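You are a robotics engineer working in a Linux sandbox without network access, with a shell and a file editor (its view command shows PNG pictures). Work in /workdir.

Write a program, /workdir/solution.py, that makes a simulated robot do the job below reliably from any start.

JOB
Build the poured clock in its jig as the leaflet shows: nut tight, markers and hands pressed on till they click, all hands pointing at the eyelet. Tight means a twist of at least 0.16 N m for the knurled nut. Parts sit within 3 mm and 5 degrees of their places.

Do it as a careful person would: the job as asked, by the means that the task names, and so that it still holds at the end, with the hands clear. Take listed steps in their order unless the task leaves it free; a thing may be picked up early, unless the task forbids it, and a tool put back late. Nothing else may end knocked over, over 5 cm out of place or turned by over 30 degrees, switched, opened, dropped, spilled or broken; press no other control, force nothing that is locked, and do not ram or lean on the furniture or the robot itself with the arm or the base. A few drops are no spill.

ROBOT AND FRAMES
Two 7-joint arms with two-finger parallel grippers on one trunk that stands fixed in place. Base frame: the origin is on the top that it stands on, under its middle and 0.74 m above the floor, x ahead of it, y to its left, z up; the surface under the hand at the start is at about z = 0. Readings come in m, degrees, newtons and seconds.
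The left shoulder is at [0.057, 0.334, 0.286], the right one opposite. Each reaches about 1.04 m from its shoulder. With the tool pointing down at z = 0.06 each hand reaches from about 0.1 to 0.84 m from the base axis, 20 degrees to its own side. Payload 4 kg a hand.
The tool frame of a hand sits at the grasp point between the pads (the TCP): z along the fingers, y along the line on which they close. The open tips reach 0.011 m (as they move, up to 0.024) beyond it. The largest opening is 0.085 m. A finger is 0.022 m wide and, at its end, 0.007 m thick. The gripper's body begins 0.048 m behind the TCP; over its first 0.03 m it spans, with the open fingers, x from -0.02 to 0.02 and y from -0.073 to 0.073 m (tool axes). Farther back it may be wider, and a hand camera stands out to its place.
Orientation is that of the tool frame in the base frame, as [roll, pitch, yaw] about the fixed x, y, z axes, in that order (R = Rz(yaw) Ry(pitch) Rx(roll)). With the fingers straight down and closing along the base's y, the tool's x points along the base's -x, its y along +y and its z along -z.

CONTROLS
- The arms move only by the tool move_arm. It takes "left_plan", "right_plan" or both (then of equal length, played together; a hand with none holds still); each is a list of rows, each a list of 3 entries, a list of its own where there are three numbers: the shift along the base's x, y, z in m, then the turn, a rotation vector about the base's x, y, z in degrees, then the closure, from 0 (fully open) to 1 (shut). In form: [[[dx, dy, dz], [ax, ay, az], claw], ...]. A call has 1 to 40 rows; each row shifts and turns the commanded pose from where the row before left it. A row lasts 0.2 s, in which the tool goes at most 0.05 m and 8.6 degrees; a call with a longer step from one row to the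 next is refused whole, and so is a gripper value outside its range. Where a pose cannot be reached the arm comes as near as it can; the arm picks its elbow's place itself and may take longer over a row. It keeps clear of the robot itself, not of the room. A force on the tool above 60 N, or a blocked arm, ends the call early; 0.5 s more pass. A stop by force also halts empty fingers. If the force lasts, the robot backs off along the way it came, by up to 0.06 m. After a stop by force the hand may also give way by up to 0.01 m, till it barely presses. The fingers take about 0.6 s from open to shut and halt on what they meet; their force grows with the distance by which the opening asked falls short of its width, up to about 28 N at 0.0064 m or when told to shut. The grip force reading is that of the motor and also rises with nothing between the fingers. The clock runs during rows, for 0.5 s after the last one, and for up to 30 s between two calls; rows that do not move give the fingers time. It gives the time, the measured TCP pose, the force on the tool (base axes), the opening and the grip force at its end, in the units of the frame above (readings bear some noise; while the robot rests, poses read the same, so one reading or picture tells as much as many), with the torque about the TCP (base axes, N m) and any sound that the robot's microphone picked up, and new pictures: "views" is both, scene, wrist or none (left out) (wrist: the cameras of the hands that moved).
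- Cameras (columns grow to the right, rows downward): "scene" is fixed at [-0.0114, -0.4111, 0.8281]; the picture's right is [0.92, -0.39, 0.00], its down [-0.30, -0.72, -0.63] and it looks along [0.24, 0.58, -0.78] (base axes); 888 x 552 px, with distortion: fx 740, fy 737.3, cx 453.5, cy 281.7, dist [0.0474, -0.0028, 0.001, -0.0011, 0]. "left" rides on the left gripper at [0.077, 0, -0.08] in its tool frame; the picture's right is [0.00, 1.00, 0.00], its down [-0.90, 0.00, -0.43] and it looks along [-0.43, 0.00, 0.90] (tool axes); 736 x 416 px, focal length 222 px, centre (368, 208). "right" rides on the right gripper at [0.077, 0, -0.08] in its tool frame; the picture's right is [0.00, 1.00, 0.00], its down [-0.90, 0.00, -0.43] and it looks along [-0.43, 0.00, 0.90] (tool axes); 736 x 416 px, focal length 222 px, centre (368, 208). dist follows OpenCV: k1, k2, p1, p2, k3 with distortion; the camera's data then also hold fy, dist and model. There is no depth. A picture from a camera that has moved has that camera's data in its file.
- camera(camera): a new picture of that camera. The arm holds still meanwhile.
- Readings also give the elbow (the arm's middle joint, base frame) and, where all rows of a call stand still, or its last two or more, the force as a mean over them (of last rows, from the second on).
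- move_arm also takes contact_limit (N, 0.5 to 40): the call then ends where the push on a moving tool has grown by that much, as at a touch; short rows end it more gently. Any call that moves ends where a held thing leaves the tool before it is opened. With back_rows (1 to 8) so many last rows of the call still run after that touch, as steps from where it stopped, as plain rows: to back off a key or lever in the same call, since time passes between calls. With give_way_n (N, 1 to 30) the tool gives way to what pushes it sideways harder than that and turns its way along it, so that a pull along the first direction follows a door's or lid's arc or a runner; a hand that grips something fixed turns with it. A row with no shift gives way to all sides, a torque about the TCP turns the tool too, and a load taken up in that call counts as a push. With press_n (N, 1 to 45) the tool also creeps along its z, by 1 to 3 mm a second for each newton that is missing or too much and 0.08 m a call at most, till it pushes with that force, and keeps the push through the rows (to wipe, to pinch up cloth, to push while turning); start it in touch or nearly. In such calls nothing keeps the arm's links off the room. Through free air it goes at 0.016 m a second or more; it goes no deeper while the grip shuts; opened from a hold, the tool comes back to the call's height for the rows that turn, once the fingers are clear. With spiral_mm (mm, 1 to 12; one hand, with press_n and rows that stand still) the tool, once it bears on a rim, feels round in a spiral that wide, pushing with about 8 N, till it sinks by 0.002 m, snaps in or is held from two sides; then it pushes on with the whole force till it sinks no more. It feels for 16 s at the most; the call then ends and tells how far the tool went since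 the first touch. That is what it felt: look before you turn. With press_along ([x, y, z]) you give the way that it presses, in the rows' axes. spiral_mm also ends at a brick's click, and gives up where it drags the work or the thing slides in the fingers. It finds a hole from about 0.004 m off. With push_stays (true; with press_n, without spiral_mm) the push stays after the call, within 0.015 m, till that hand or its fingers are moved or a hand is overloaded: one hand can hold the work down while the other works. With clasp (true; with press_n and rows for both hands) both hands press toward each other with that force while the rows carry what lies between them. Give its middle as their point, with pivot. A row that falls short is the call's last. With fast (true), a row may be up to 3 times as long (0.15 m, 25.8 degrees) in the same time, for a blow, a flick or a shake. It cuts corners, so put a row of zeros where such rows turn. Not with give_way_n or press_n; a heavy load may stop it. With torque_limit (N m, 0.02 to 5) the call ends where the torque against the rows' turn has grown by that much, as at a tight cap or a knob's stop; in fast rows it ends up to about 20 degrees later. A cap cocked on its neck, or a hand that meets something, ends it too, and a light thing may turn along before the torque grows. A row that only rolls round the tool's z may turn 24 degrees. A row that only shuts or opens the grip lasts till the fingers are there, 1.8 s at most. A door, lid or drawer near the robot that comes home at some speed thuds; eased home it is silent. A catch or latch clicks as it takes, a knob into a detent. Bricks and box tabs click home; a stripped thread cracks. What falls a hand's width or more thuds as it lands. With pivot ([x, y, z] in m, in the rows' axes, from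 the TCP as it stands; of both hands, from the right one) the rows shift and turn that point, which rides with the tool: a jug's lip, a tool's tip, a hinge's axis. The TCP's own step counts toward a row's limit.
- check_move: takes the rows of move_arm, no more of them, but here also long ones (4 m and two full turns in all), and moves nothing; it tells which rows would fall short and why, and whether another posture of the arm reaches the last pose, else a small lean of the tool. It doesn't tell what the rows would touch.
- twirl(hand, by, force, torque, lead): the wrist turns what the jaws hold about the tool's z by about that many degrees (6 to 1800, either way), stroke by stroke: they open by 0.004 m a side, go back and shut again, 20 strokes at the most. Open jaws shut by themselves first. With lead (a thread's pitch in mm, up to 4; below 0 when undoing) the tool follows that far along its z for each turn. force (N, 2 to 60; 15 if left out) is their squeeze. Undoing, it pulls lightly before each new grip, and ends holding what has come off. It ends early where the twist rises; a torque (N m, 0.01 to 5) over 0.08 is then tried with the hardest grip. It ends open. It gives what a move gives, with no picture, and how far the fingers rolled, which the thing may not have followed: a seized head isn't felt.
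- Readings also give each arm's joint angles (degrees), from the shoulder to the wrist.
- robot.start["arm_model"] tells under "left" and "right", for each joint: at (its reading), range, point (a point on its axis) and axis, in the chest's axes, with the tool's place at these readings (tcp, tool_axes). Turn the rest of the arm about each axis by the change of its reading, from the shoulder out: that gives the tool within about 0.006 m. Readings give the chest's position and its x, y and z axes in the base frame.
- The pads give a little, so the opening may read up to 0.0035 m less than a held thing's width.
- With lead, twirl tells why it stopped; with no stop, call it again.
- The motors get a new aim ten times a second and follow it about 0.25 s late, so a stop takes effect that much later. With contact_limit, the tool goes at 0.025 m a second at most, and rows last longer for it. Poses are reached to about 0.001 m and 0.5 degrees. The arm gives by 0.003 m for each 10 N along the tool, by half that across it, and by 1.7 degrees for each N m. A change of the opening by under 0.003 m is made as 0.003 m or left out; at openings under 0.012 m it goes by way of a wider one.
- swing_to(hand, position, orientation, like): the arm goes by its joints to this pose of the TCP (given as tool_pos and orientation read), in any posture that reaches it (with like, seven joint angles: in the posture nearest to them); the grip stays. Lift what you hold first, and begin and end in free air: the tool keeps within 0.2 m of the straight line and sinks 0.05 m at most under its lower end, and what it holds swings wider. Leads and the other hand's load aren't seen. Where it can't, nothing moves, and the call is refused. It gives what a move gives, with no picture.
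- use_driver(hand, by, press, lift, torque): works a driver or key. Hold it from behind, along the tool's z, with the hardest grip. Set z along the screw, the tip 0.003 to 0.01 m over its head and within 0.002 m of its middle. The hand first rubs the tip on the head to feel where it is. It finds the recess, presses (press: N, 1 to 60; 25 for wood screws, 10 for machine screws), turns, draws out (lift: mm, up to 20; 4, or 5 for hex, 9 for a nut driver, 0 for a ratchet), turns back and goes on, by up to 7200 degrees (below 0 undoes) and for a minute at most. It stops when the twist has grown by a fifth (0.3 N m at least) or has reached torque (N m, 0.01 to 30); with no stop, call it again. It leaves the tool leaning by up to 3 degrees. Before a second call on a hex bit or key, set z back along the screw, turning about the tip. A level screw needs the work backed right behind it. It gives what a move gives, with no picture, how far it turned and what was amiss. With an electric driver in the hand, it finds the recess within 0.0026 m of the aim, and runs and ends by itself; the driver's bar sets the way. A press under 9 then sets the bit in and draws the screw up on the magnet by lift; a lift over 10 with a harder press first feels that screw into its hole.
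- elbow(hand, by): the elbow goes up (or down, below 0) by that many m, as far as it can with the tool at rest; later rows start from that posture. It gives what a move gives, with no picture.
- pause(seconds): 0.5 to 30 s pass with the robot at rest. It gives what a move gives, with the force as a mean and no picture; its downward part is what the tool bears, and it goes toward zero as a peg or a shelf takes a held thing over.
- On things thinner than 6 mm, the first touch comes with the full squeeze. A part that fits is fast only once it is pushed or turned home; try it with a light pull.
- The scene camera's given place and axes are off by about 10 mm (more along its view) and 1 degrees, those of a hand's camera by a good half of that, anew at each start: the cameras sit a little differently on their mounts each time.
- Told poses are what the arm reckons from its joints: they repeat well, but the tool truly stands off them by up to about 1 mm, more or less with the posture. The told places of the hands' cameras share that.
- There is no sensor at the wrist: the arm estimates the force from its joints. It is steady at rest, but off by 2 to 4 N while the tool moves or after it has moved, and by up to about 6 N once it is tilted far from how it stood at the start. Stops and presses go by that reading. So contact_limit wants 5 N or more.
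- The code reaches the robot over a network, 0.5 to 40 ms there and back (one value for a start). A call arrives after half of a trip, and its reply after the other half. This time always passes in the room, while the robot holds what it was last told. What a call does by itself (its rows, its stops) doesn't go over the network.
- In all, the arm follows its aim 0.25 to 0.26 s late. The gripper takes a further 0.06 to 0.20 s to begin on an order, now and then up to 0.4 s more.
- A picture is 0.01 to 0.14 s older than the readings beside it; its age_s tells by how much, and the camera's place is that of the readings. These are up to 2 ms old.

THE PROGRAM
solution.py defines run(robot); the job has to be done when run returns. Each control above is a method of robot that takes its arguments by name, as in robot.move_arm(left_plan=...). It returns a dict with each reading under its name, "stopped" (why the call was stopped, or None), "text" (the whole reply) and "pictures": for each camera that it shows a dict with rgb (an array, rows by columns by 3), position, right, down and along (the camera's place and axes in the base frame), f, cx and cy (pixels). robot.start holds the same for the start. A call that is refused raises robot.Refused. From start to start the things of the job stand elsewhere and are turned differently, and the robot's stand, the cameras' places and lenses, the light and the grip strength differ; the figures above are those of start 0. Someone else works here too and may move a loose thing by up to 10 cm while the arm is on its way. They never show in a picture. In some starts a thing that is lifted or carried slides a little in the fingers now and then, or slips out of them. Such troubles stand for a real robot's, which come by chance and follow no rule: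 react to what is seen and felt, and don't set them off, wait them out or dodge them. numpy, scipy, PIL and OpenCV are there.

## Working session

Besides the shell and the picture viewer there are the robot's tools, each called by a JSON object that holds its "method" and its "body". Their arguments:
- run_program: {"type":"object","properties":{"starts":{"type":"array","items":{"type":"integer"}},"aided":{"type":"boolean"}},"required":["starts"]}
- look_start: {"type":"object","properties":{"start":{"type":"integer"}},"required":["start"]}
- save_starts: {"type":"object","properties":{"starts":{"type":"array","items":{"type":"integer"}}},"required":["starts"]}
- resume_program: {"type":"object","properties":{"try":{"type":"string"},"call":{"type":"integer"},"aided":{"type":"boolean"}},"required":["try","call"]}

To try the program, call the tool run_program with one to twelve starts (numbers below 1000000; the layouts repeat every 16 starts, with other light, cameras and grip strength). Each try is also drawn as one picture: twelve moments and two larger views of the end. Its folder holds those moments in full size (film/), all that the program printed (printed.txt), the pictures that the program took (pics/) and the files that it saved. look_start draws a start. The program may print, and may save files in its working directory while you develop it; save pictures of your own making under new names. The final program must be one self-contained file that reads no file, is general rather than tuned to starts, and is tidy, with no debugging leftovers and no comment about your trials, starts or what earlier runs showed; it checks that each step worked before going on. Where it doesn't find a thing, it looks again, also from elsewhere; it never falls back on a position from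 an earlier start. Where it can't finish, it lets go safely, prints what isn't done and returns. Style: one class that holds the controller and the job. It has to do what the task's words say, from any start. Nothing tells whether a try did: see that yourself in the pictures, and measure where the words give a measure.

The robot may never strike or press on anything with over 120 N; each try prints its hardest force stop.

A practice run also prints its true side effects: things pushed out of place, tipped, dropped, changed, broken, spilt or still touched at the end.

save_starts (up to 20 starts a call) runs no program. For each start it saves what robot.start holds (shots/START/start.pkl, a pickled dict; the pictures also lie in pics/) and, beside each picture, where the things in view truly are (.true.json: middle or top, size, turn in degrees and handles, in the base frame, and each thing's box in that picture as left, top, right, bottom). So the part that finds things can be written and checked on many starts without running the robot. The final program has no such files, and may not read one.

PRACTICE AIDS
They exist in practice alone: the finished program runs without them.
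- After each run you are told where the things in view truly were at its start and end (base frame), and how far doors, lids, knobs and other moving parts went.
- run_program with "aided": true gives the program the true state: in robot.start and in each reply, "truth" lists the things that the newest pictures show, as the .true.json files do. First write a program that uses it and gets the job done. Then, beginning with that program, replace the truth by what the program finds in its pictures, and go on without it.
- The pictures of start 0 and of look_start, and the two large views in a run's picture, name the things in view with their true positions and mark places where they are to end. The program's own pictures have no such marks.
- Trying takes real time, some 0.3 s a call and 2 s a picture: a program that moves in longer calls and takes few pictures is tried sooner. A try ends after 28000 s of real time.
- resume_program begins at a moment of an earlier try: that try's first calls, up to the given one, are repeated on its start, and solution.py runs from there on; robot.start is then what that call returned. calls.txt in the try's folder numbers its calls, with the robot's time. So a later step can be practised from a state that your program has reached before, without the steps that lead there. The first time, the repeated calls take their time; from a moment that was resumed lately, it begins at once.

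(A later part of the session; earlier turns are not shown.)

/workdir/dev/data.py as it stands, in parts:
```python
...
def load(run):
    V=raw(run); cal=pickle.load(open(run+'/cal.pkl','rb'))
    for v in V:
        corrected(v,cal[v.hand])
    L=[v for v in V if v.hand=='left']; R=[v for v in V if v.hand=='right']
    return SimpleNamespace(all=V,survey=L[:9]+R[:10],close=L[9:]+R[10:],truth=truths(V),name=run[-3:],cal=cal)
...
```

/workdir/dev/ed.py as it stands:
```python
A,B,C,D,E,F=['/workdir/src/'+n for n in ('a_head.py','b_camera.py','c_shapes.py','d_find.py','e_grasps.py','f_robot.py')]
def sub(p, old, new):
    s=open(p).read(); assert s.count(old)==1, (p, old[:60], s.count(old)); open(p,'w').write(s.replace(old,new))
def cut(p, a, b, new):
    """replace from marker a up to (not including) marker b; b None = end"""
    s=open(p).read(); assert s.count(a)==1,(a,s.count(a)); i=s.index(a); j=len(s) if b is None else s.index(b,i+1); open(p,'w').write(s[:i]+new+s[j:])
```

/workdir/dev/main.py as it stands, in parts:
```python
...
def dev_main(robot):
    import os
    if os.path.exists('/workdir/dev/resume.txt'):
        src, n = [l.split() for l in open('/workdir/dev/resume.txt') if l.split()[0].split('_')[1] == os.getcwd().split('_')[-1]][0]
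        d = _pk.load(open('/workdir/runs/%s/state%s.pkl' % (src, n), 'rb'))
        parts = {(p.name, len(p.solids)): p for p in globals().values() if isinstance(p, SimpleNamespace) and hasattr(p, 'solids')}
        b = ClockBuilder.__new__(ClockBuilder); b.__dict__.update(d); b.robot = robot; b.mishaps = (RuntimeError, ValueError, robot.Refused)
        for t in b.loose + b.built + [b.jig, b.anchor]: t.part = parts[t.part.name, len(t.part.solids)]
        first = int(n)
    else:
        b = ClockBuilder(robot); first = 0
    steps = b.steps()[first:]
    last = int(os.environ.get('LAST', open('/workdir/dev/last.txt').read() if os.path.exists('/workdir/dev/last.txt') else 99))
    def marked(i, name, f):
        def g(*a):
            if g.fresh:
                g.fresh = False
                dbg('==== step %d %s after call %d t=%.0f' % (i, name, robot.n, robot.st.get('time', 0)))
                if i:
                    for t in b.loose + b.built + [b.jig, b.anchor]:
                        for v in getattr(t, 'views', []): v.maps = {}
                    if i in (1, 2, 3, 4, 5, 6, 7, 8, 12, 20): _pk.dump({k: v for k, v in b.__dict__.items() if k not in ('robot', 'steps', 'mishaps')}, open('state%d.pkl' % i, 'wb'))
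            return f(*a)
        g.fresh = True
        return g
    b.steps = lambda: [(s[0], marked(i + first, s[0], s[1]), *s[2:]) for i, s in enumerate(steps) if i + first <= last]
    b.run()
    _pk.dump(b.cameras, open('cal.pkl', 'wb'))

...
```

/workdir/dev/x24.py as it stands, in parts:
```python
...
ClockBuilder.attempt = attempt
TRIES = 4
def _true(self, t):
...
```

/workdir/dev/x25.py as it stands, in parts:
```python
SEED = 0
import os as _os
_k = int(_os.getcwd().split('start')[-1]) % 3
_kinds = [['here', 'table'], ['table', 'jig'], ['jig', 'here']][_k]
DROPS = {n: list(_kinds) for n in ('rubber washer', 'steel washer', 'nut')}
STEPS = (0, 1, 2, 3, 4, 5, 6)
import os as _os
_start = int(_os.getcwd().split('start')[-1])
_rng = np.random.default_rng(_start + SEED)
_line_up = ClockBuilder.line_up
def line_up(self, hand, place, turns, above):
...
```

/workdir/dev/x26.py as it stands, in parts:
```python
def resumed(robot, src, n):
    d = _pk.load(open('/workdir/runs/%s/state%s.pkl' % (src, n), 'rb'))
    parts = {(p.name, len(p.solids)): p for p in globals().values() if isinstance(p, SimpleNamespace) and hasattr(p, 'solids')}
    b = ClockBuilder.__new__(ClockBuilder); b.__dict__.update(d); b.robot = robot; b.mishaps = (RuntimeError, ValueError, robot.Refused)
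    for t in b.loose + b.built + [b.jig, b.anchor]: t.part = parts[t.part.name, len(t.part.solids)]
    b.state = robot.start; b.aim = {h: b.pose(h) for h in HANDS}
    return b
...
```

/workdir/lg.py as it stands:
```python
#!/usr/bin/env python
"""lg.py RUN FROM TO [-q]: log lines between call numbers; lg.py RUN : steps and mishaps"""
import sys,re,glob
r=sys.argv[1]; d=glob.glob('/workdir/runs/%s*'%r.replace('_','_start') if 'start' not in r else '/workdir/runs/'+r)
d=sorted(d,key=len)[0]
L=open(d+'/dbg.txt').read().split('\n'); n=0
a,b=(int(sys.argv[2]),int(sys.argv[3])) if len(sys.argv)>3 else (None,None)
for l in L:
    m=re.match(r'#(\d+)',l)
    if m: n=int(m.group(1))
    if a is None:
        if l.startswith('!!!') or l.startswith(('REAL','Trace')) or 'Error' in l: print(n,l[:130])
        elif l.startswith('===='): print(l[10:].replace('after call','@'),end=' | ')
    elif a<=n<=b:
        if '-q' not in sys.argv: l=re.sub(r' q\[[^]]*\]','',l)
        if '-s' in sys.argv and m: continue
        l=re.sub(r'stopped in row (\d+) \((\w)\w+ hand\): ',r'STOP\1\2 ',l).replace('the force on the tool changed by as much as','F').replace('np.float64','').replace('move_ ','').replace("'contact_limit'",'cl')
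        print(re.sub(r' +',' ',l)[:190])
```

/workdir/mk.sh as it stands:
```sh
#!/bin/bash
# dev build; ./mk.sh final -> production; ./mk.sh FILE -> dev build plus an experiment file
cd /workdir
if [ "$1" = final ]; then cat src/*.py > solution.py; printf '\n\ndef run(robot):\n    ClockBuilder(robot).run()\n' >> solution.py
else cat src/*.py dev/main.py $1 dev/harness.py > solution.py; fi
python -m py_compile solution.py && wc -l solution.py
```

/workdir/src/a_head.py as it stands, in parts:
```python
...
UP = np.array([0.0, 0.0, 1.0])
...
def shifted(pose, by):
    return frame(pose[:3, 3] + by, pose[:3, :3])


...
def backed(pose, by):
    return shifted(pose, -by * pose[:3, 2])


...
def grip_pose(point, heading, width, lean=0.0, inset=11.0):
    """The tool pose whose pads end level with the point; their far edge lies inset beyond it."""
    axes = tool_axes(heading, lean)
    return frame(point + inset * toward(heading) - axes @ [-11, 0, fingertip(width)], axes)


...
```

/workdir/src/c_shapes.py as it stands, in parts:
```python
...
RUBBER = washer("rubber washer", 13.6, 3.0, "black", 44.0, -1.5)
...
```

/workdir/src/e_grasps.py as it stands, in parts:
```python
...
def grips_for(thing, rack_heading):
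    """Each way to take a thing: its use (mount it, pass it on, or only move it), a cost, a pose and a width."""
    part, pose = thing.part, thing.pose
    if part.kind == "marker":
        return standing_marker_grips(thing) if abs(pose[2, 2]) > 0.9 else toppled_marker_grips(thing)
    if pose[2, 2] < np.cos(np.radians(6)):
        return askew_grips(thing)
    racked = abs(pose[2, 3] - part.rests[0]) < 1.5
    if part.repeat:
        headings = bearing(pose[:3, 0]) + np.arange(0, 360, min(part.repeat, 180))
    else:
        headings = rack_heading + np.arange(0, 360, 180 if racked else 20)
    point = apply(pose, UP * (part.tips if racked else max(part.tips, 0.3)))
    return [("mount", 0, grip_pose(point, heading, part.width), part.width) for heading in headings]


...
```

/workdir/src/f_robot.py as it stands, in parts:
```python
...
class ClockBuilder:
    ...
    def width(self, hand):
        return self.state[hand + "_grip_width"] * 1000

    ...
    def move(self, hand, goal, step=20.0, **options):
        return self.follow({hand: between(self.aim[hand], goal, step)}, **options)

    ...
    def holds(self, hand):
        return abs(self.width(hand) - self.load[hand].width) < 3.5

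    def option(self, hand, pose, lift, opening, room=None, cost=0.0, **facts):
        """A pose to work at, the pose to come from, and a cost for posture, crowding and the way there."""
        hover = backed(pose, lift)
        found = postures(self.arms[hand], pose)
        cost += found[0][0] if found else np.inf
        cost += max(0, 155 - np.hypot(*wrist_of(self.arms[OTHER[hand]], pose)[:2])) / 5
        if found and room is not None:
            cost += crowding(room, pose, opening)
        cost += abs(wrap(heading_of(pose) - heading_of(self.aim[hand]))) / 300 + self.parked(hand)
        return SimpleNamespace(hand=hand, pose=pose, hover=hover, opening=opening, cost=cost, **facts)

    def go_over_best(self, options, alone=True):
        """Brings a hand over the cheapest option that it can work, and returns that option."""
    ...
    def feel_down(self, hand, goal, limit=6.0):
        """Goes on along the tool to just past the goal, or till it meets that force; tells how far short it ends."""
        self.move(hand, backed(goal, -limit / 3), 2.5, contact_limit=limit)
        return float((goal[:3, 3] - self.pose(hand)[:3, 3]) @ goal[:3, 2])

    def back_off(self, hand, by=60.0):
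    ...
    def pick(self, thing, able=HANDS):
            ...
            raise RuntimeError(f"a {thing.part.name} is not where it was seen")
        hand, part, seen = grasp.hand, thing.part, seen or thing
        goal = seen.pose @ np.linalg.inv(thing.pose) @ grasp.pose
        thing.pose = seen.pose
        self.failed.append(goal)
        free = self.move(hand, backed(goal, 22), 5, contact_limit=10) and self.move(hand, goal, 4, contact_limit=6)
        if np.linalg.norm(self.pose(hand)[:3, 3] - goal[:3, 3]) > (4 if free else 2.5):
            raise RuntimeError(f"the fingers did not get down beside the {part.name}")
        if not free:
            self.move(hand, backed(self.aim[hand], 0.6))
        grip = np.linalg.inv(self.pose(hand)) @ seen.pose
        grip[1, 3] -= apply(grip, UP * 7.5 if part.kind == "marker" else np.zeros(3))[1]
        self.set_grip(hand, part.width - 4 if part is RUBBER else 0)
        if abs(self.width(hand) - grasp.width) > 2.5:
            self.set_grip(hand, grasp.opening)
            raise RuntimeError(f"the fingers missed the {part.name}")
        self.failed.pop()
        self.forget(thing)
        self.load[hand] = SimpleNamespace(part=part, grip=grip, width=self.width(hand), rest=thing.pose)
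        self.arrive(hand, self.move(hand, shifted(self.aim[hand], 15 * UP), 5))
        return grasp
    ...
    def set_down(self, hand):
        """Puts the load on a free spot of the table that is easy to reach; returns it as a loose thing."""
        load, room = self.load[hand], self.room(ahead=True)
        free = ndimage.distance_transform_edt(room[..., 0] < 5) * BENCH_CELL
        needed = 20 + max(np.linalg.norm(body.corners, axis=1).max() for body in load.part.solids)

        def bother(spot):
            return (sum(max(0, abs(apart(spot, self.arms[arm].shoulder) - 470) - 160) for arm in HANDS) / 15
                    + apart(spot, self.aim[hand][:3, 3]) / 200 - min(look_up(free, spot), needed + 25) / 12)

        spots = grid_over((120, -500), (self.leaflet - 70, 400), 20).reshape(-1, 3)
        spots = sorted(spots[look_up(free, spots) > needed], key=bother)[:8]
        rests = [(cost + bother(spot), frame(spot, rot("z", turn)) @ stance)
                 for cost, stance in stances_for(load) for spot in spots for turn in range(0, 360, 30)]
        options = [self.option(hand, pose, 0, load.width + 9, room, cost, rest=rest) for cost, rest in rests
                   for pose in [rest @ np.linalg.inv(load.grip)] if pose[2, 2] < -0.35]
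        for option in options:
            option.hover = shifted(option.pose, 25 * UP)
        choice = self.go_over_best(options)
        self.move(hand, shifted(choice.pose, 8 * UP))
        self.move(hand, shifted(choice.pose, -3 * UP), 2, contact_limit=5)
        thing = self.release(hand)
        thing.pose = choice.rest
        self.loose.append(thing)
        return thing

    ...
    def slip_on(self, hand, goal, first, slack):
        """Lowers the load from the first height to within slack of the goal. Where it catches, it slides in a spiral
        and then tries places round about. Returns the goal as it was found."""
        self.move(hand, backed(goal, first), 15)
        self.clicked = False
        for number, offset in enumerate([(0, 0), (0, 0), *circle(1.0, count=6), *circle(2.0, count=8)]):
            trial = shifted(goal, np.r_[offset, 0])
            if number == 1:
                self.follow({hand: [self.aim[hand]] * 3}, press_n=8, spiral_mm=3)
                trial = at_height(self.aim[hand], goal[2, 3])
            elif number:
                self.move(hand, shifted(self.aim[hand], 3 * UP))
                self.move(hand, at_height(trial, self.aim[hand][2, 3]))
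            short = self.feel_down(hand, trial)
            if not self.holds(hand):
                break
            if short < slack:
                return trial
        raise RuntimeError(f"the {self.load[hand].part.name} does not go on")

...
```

{"method": "resume_program", "body": {"try": "037_start61", "call": 228, "aided": true}}

```text
start 61: the program ran to its end; ended at 405 s after 77 calls; force stops 0; side effects: none; picture: runs/040_start61/film.png
truly, at the start (base frame, m): clock movement middle [0.453, 0.295, 0.027], turned -176.0 degrees; poured clock face middle [0.26, 0.214, 0.048], turned -67.0 degrees; rubber washer middle [0.447, -0.131, 0.018], turned -91.0 degrees; steel washer middle [0.446, -0.183, 0.017], turned -91.0 degrees; large hour marker middle [0.164, -0.114, 0.008], turned -29.0 degrees; small hour marker middle [0.188, -0.014, 0.008], turned -39.0 degrees; small hour marker middle [0.328, -0.237, 0.016], turned -89.0 degrees; large hour marker middle [0.253, -0.277, 0.016], turned -89.0 degrees; small hour marker middle [0.327, -0.161, 0.016], turned -89.0 degrees; small hour marker middle [0.135, -0.171, 0.008], turned -82.0 degrees; large hour marker middle [0.29, -0.238, 0.016], turned -89.0 degrees; small hour marker middle [0.329, -0.275, 0.016], turned -89.0 degrees; small hour marker middle [0.204, -0.126, 0.008], turned -22.0 degrees; large hour marker middle [0.328, -0.199, 0.016], turned -89.0 degrees; small hour marker middle [0.252, -0.239, 0.016], turned -89.0 degrees; small hour marker middle [0.133, -0.256, 0.008], turned 31.0 degrees
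truly, at the end (base frame, m): clock movement middle [0.315, 0.0, 0.055], turned -180.0 degrees; poured clock face middle [0.315, 0.0, 0.05], turned -90.0 degrees; steel washer middle [0.361, 0.303, 0.001], turned -109.0 degrees; large hour marker middle [0.164, -0.114, 0.008], turned -29.0 degrees; small hour marker middle [0.188, -0.014, 0.008], turned -39.0 degrees; small hour marker middle [0.328, -0.237, 0.016], turned -89.0 degrees; large hour marker middle [0.253, -0.277, 0.016], turned -89.0 degrees; small hour marker middle [0.327, -0.161, 0.016], turned -89.0 degrees; small hour marker middle [0.135, -0.171, 0.008], turned -82.0 degrees; large hour marker middle [0.29, -0.238, 0.016], turned -89.0 degrees; small hour marker middle [0.329, -0.275, 0.016], turned -89.0 degrees; small hour marker middle [0.204, -0.126, 0.008], turned -22.0 degrees; large hour marker middle [0.328, -0.199, 0.016], turned -89.0 degrees; small hour marker middle [0.252, -0.239, 0.016], turned -89.0 degrees; small hour marker middle [0.133, -0.256, 0.008], turned 31.0 degrees; knurled nut middle [0.446, -0.235, 0.02], turned -91.0 degrees
8 1 21 | z-0.1 w27.6 g0 F5 | z1.1 w20.7 g0 F9 | z20.0 w20.7 g0 F3 [array([360., 303.,   1.])]
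20 1 21 | z-0.2 w27.6 g0 F2 | z1.5 w19.2 g2 F8 | z7.9 w21.7 g0 F0 [array([360., 303.,   1.])]
45 1 22 | z-0.1 w27.9 g1 F6 | z0.1 w23.6 g4 F7 | z19.8 w22.0 g0 F2 [array([361., 303.,   1.])]
45 4 20 | z-0.3 w27.9 g0 F13 | z0.2 w23.2 g8 F12 | z20.1 w22.8 g8 F-1 [array([360., 303.,  21.])]
62 1 22 | z7.9 w27.2 g0 F28 | z7.5 w22.0 g0 F28 | z20.2 w22.0 g0 F2 [array([360., 303.,   1.])]
62 4 20 | z6.2 w27.2 g0 F34 | z6.0 w19.9 g0 F34 | z20.6 w19.9 g0 F2 [array([360., 303.,   1.])]
-30 2 21 | z-0.3 w27.9 g0 F6 | z-0.1 w23.2 g6 F9 | z20.1 w23.2 g6 F1 [array([360., 302.,  21.])]
```

```bash
cd /workdir
for s in 61 62 71; do echo "== $s"; n=$(awk '/^#/{n=$1} /did not get down beside the rubber/{print n; exit}' runs/037_start$s/dbg.txt | tr -d '#'); grep "\* jig" runs/037_start$s/dbg.txt | cut -c1-50; ./lg.py 037_$s $((n-3)) $n | grep -v "!!!\|check" | cut -c1-130; done; sed -n 1,40p dev/data.py
```

```text
== 61
  * jig jig [315.2  -0.5   0. ] ax[0. 0. 1.] yaw-0
#175 t255 l [308.4 58. 93.6] [-180 0 -61] w35.5 F[-1.3 0.6 1. ] 
 * over left mount [307.9 55.9 33.9] h-241 lean0 cost10.7
#176 cam l
 * confirm rubber washer [307.9 55.9 10. ] ax[-0. 0. 1.] yaw0.0 q0.69 -> (array([-0.7, 0.2, 0. ]), (0.65)) TRUE [308. 57. 14.] til
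#177 t257 l [307.8 57.6 64.1] [-180 0 -61] w35.5 F[-1.8 0.4 1.9] {cl: 10} ['STOP8l F was asked; the commanded pose now li']
== 62
  * jig jig [265.2 -49.6   0. ] ax[-0.  0.  1.] ya
#215 t317 l [ 264.7 -111.9 93.5] [ 180 0 -161] w35.0 F[0.4 1.9 0.9] 
 * over left mount [ 264. -110.4 33.9] h19 lean0 cost12.7
#216 cam l
 * confirm rubber washer [ 264. -110.4 10. ] ax[-0. -0. 1.] yaw0.0 q0.66 -> (array([ 0.8, -0.1, 0. ]), (0.48)) TRUE [ 433. -200. 1
#217 t319 l [ 265.1 -111.5 56. ] [-180 0 -161] w35.0 F[0.6 0.3 0.8] {cl: 10} 
#218 t321 l [ 265.1 -112.5 52. ] [ 180 0 -161] w35.0 F[-0.5 -0.1 0.1] {cl: 6} ['STOP4l F was asked; the commanded pose now li']
== 71
  * jig jig [316.4   1.4   0. ] ax[-0.  0.  1.] ya
#151 t224 l [263.2 1.5 93.9] [180 0 2] w35.1 F[-0.5 0. -1.2] 
 * over left mount [264.3 0.8 33.9] h-178 lean0 cost14.1
#152 cam l
 * confirm rubber washer [264.3 0.8 10. ] ax[0. 0. 1.] yaw0.0 q0.57 -> (array([0.3, 0.1, 0. ]), (0.52)) TRUE [263. 0. 14.] tilt180
#153 t226 l [263.4 1. 69.7] [180 0 2] w35.1 F[-1.2 -0.3 2.1] {cl: 10} ['STOP7l F was asked; the commanded pose now li']
import pickle,glob,os,sys,time
for f in sorted(glob.glob('/workdir/src/*.py')): exec(compile(open(f).read(),f,'exec'))
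np.set_printoptions(precision=2,suppress=True,linewidth=170)
RUNS=sorted(glob.glob('/workdir/runs/019_*'))
def raw(run):
    V=[]
    files=sorted([f for f in glob.glob(run+'/pics/*.png') if not os.path.basename(f).startswith('000')],key=lambda f:int(os.path.basename(f).split('_')[0]))
    P=pickle.load(open(run+'/log.pkl','rb')); files=files[-len(P):]
    for p,f in zip(P,files):
        p['rgb']=cv2.imread(f)[:,:,::-1]
        h=p['hand']; st=p['st']; v=view_from(p,SimpleNamespace(mount=np.eye(4),offset=np.zeros(3),grey=np.full(3,128.)),frame(np.array(st[h+'_tool_pos'])*1000,Rotation.from_euler('xyz',st[h+'_orientation'],degrees=True).as_matrix()),st[h+'_grip_width']*1000); v.hand=p['hand']; v.truth=p['truth']; v.st=p['st']; v.n=p['n']; V.append(v)
    return V
def truths(V):
    T=[]
    for v in V:
        for t in v.truth or []:
            c=np.array(t['centre'])*1000
            if not any(u['name']==t['name'] and np.linalg.norm(u['c']-c)<4 for u in T): T.append(dict(t,c=c))
    return T
def tile(ims,cols,out='/workdir/v/a.png'):
    ims=[np.clip(i,0,255).astype(np.uint8) for i in ims]
    ims=[np.dstack([i]*3) if i.ndim==2 else i[:,:,::-1] for i in ims]
    while len(ims)%cols: ims.append(0*ims[0])
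    cv2.imwrite(out,np.vstack([np.hstack(ims[i:i+cols]) for i in range(0,len(ims),cols)]))
def load(run):
    V=raw(run); cal=pickle.load(open(run+'/cal.pkl','rb'))
    for v in V:
        corrected(v,cal[v.hand])
    L=[v for v in V if v.hand=='left']; R=[v for v in V if v.hand=='right']
    return SimpleNamespace(all=V,survey=L[:9]+R[:10],close=L[9:]+R[10:],truth=truths(V),name=run[-3:],cal=cal)
def crop(v,p,half=30,z=3):
    c=project(v,p); M=np.array([[z,0,half*z-c[0]*z],[0,z,half*z-c[1]*z]],float)
    return cv2.warpAffine(colours(v),M,(2*half*z,2*half*z),flags=cv2.INTER_CUBIC),M
def tcp(v): return np.array(v.st[v.hand+'_tool_pos'])*1000
if os.path.exists('/workdir/v/a.png'): os.remove('/workdir/v/a.png')

def draw(v,f,half=30,z=3,col=(255,0,255)):
    im,M=crop(v,f.place+UP*f.part.top/2,half,z); im=np.clip(im,0,255).astype(np.uint8)
    for u in projected_edges(v,f.part,f.pose)[1]@M[:,:2].T+M[:,2]: cv2.circle(im,tuple(np.round(u*16).astype(int)),12,col,-1,cv2.LINE_AA,4)
    return im
```

```bash
cd /workdir && cp -r src src_v5 && cat > /tmp/e2.py <<'EOF'
import sys; sys.path.insert(0,'/workdir/dev')
from ed import *
sub(E,'''its use (mount it, pass it on, or only move it), a cost, a pose and a width."""''','''its use (mount, pinch up to mount, pass on, only move), a cost, a pose and a width."""''')
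sub(E,'''    return [("mount", 0, grip_pose(point, heading, part.width), part.width) for heading in headings]
''','''    grips = [("mount", 0, grip_pose(point, heading, part.width), part.width) for heading in headings]
    if part.top > 4:
        return grips
    # Upright fingers ride over a thin part that lies flat; the corners of leaning ones catch it.
    return grips * int(racked) + [("pinch", 3.5 * racked, grip_pose(pose[:3, 3], heading, part.width, lean, 0), part.width)
                                  for heading in range(0, 360, 20) for lean in (-30, -42)]
''')
sub(F,'''        """A pose to work at, the pose to come from, and a cost for posture, crowding and the way there."""
        hover = backed(pose, lift)
''','''        """A pose to work at, the pose to come from, and a cost for posture, crowding and the way there."""
        hover = shifted(pose, lift * UP) if self.load[hand] else backed(pose, lift)
''')
sub(F,'''        """Goes on along the tool to just past the goal, or till it meets that force; tells how far short it ends."""
        self.move(hand, backed(goal, -limit / 3), 2.5, contact_limit=limit)
        return float((goal[:3, 3] - self.pose(hand)[:3, 3]) @ goal[:3, 2])
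''','''        """Goes down to just past the goal, or till it meets that force; tells how far short it ends."""
        self.move(hand, shifted(goal, -limit / 3 * UP), 2.5, contact_limit=limit)
        return float(self.pose(hand)[2, 3] - goal[2, 3])
''')
sub(F,'''        options = [self.option(hand, pose, 0, load.width + 9, room, cost, rest=rest) for cost, rest in rests
                   for pose in [rest @ np.linalg.inv(load.grip)] if pose[2, 2] < -0.35]
        for option in options:
            option.hover = shifted(option.pose, 25 * UP)
        choice = self.go_over_best(options)
''','''        choice = self.go_over_best([self.option(hand, pose, 25, load.width + 9, room, cost, rest=rest)
                                    for cost, rest in rests
                                    for pose in [rest @ np.linalg.inv(load.grip)] if pose[2, 2] < -0.35])
''')
sub(F,'''        self.move(hand, backed(goal, first), 15)
''','''        self.move(hand, shifted(goal, first * UP), 15)
''')
sub(F,'press_n=8, spiral_mm=3)','press_n=8, spiral_mm=3, press_along=[0, 0, -1])')
sub(F,'''        if not free:
            self.move(hand, backed(self.aim[hand], 0.6))
        grip =''','''        if grasp.use == "pinch":
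            self.move(hand, shifted(self.aim[hand], -2.5 * UP))
        elif not free:
            self.move(hand, backed(self.aim[hand], 0.6))
        grip =''')
sub(F,'part.width - 4 if part is RUBBER else 0)','part.width - 4 if part is RUBBER or grasp.use == "pinch" else 0)')
sub(F,'self.load[hand].width) < 3.5','self.load[hand].width) < 2.8')
EOF
python /tmp/e2.py && python - <<'EOF'
import re
s=open('/workdir/dev/x24.py').read()
open('/workdir/dev/x25.py','w').write('''SEED = 0
import os as _os
_k = int(_os.getcwd().split('start')[-1]) % 3
_kinds = [['here', 'table'], ['table', 'jig'], ['jig', 'here']]
DROPS = {n: list(_kinds[(_k + i) % 3]) for i, n in enumerate(('steel washer', 'hour hand', 'minute hand', 'second hand'))}
DROPS['rubber washer'] = ['table']
DROPS['large marker'] = ['jig', 'low']
DROPS['small marker'] = ['low', 'jig']
STEPS = (0, 1, 2, 3, 4, 5, 8, 12, 20, 21, 22)
'''+s.replace('TRIES = 4','TRIES = 5'))
EOF
./mk.sh dev/x25.py
```

```text
1773 solution.py
```

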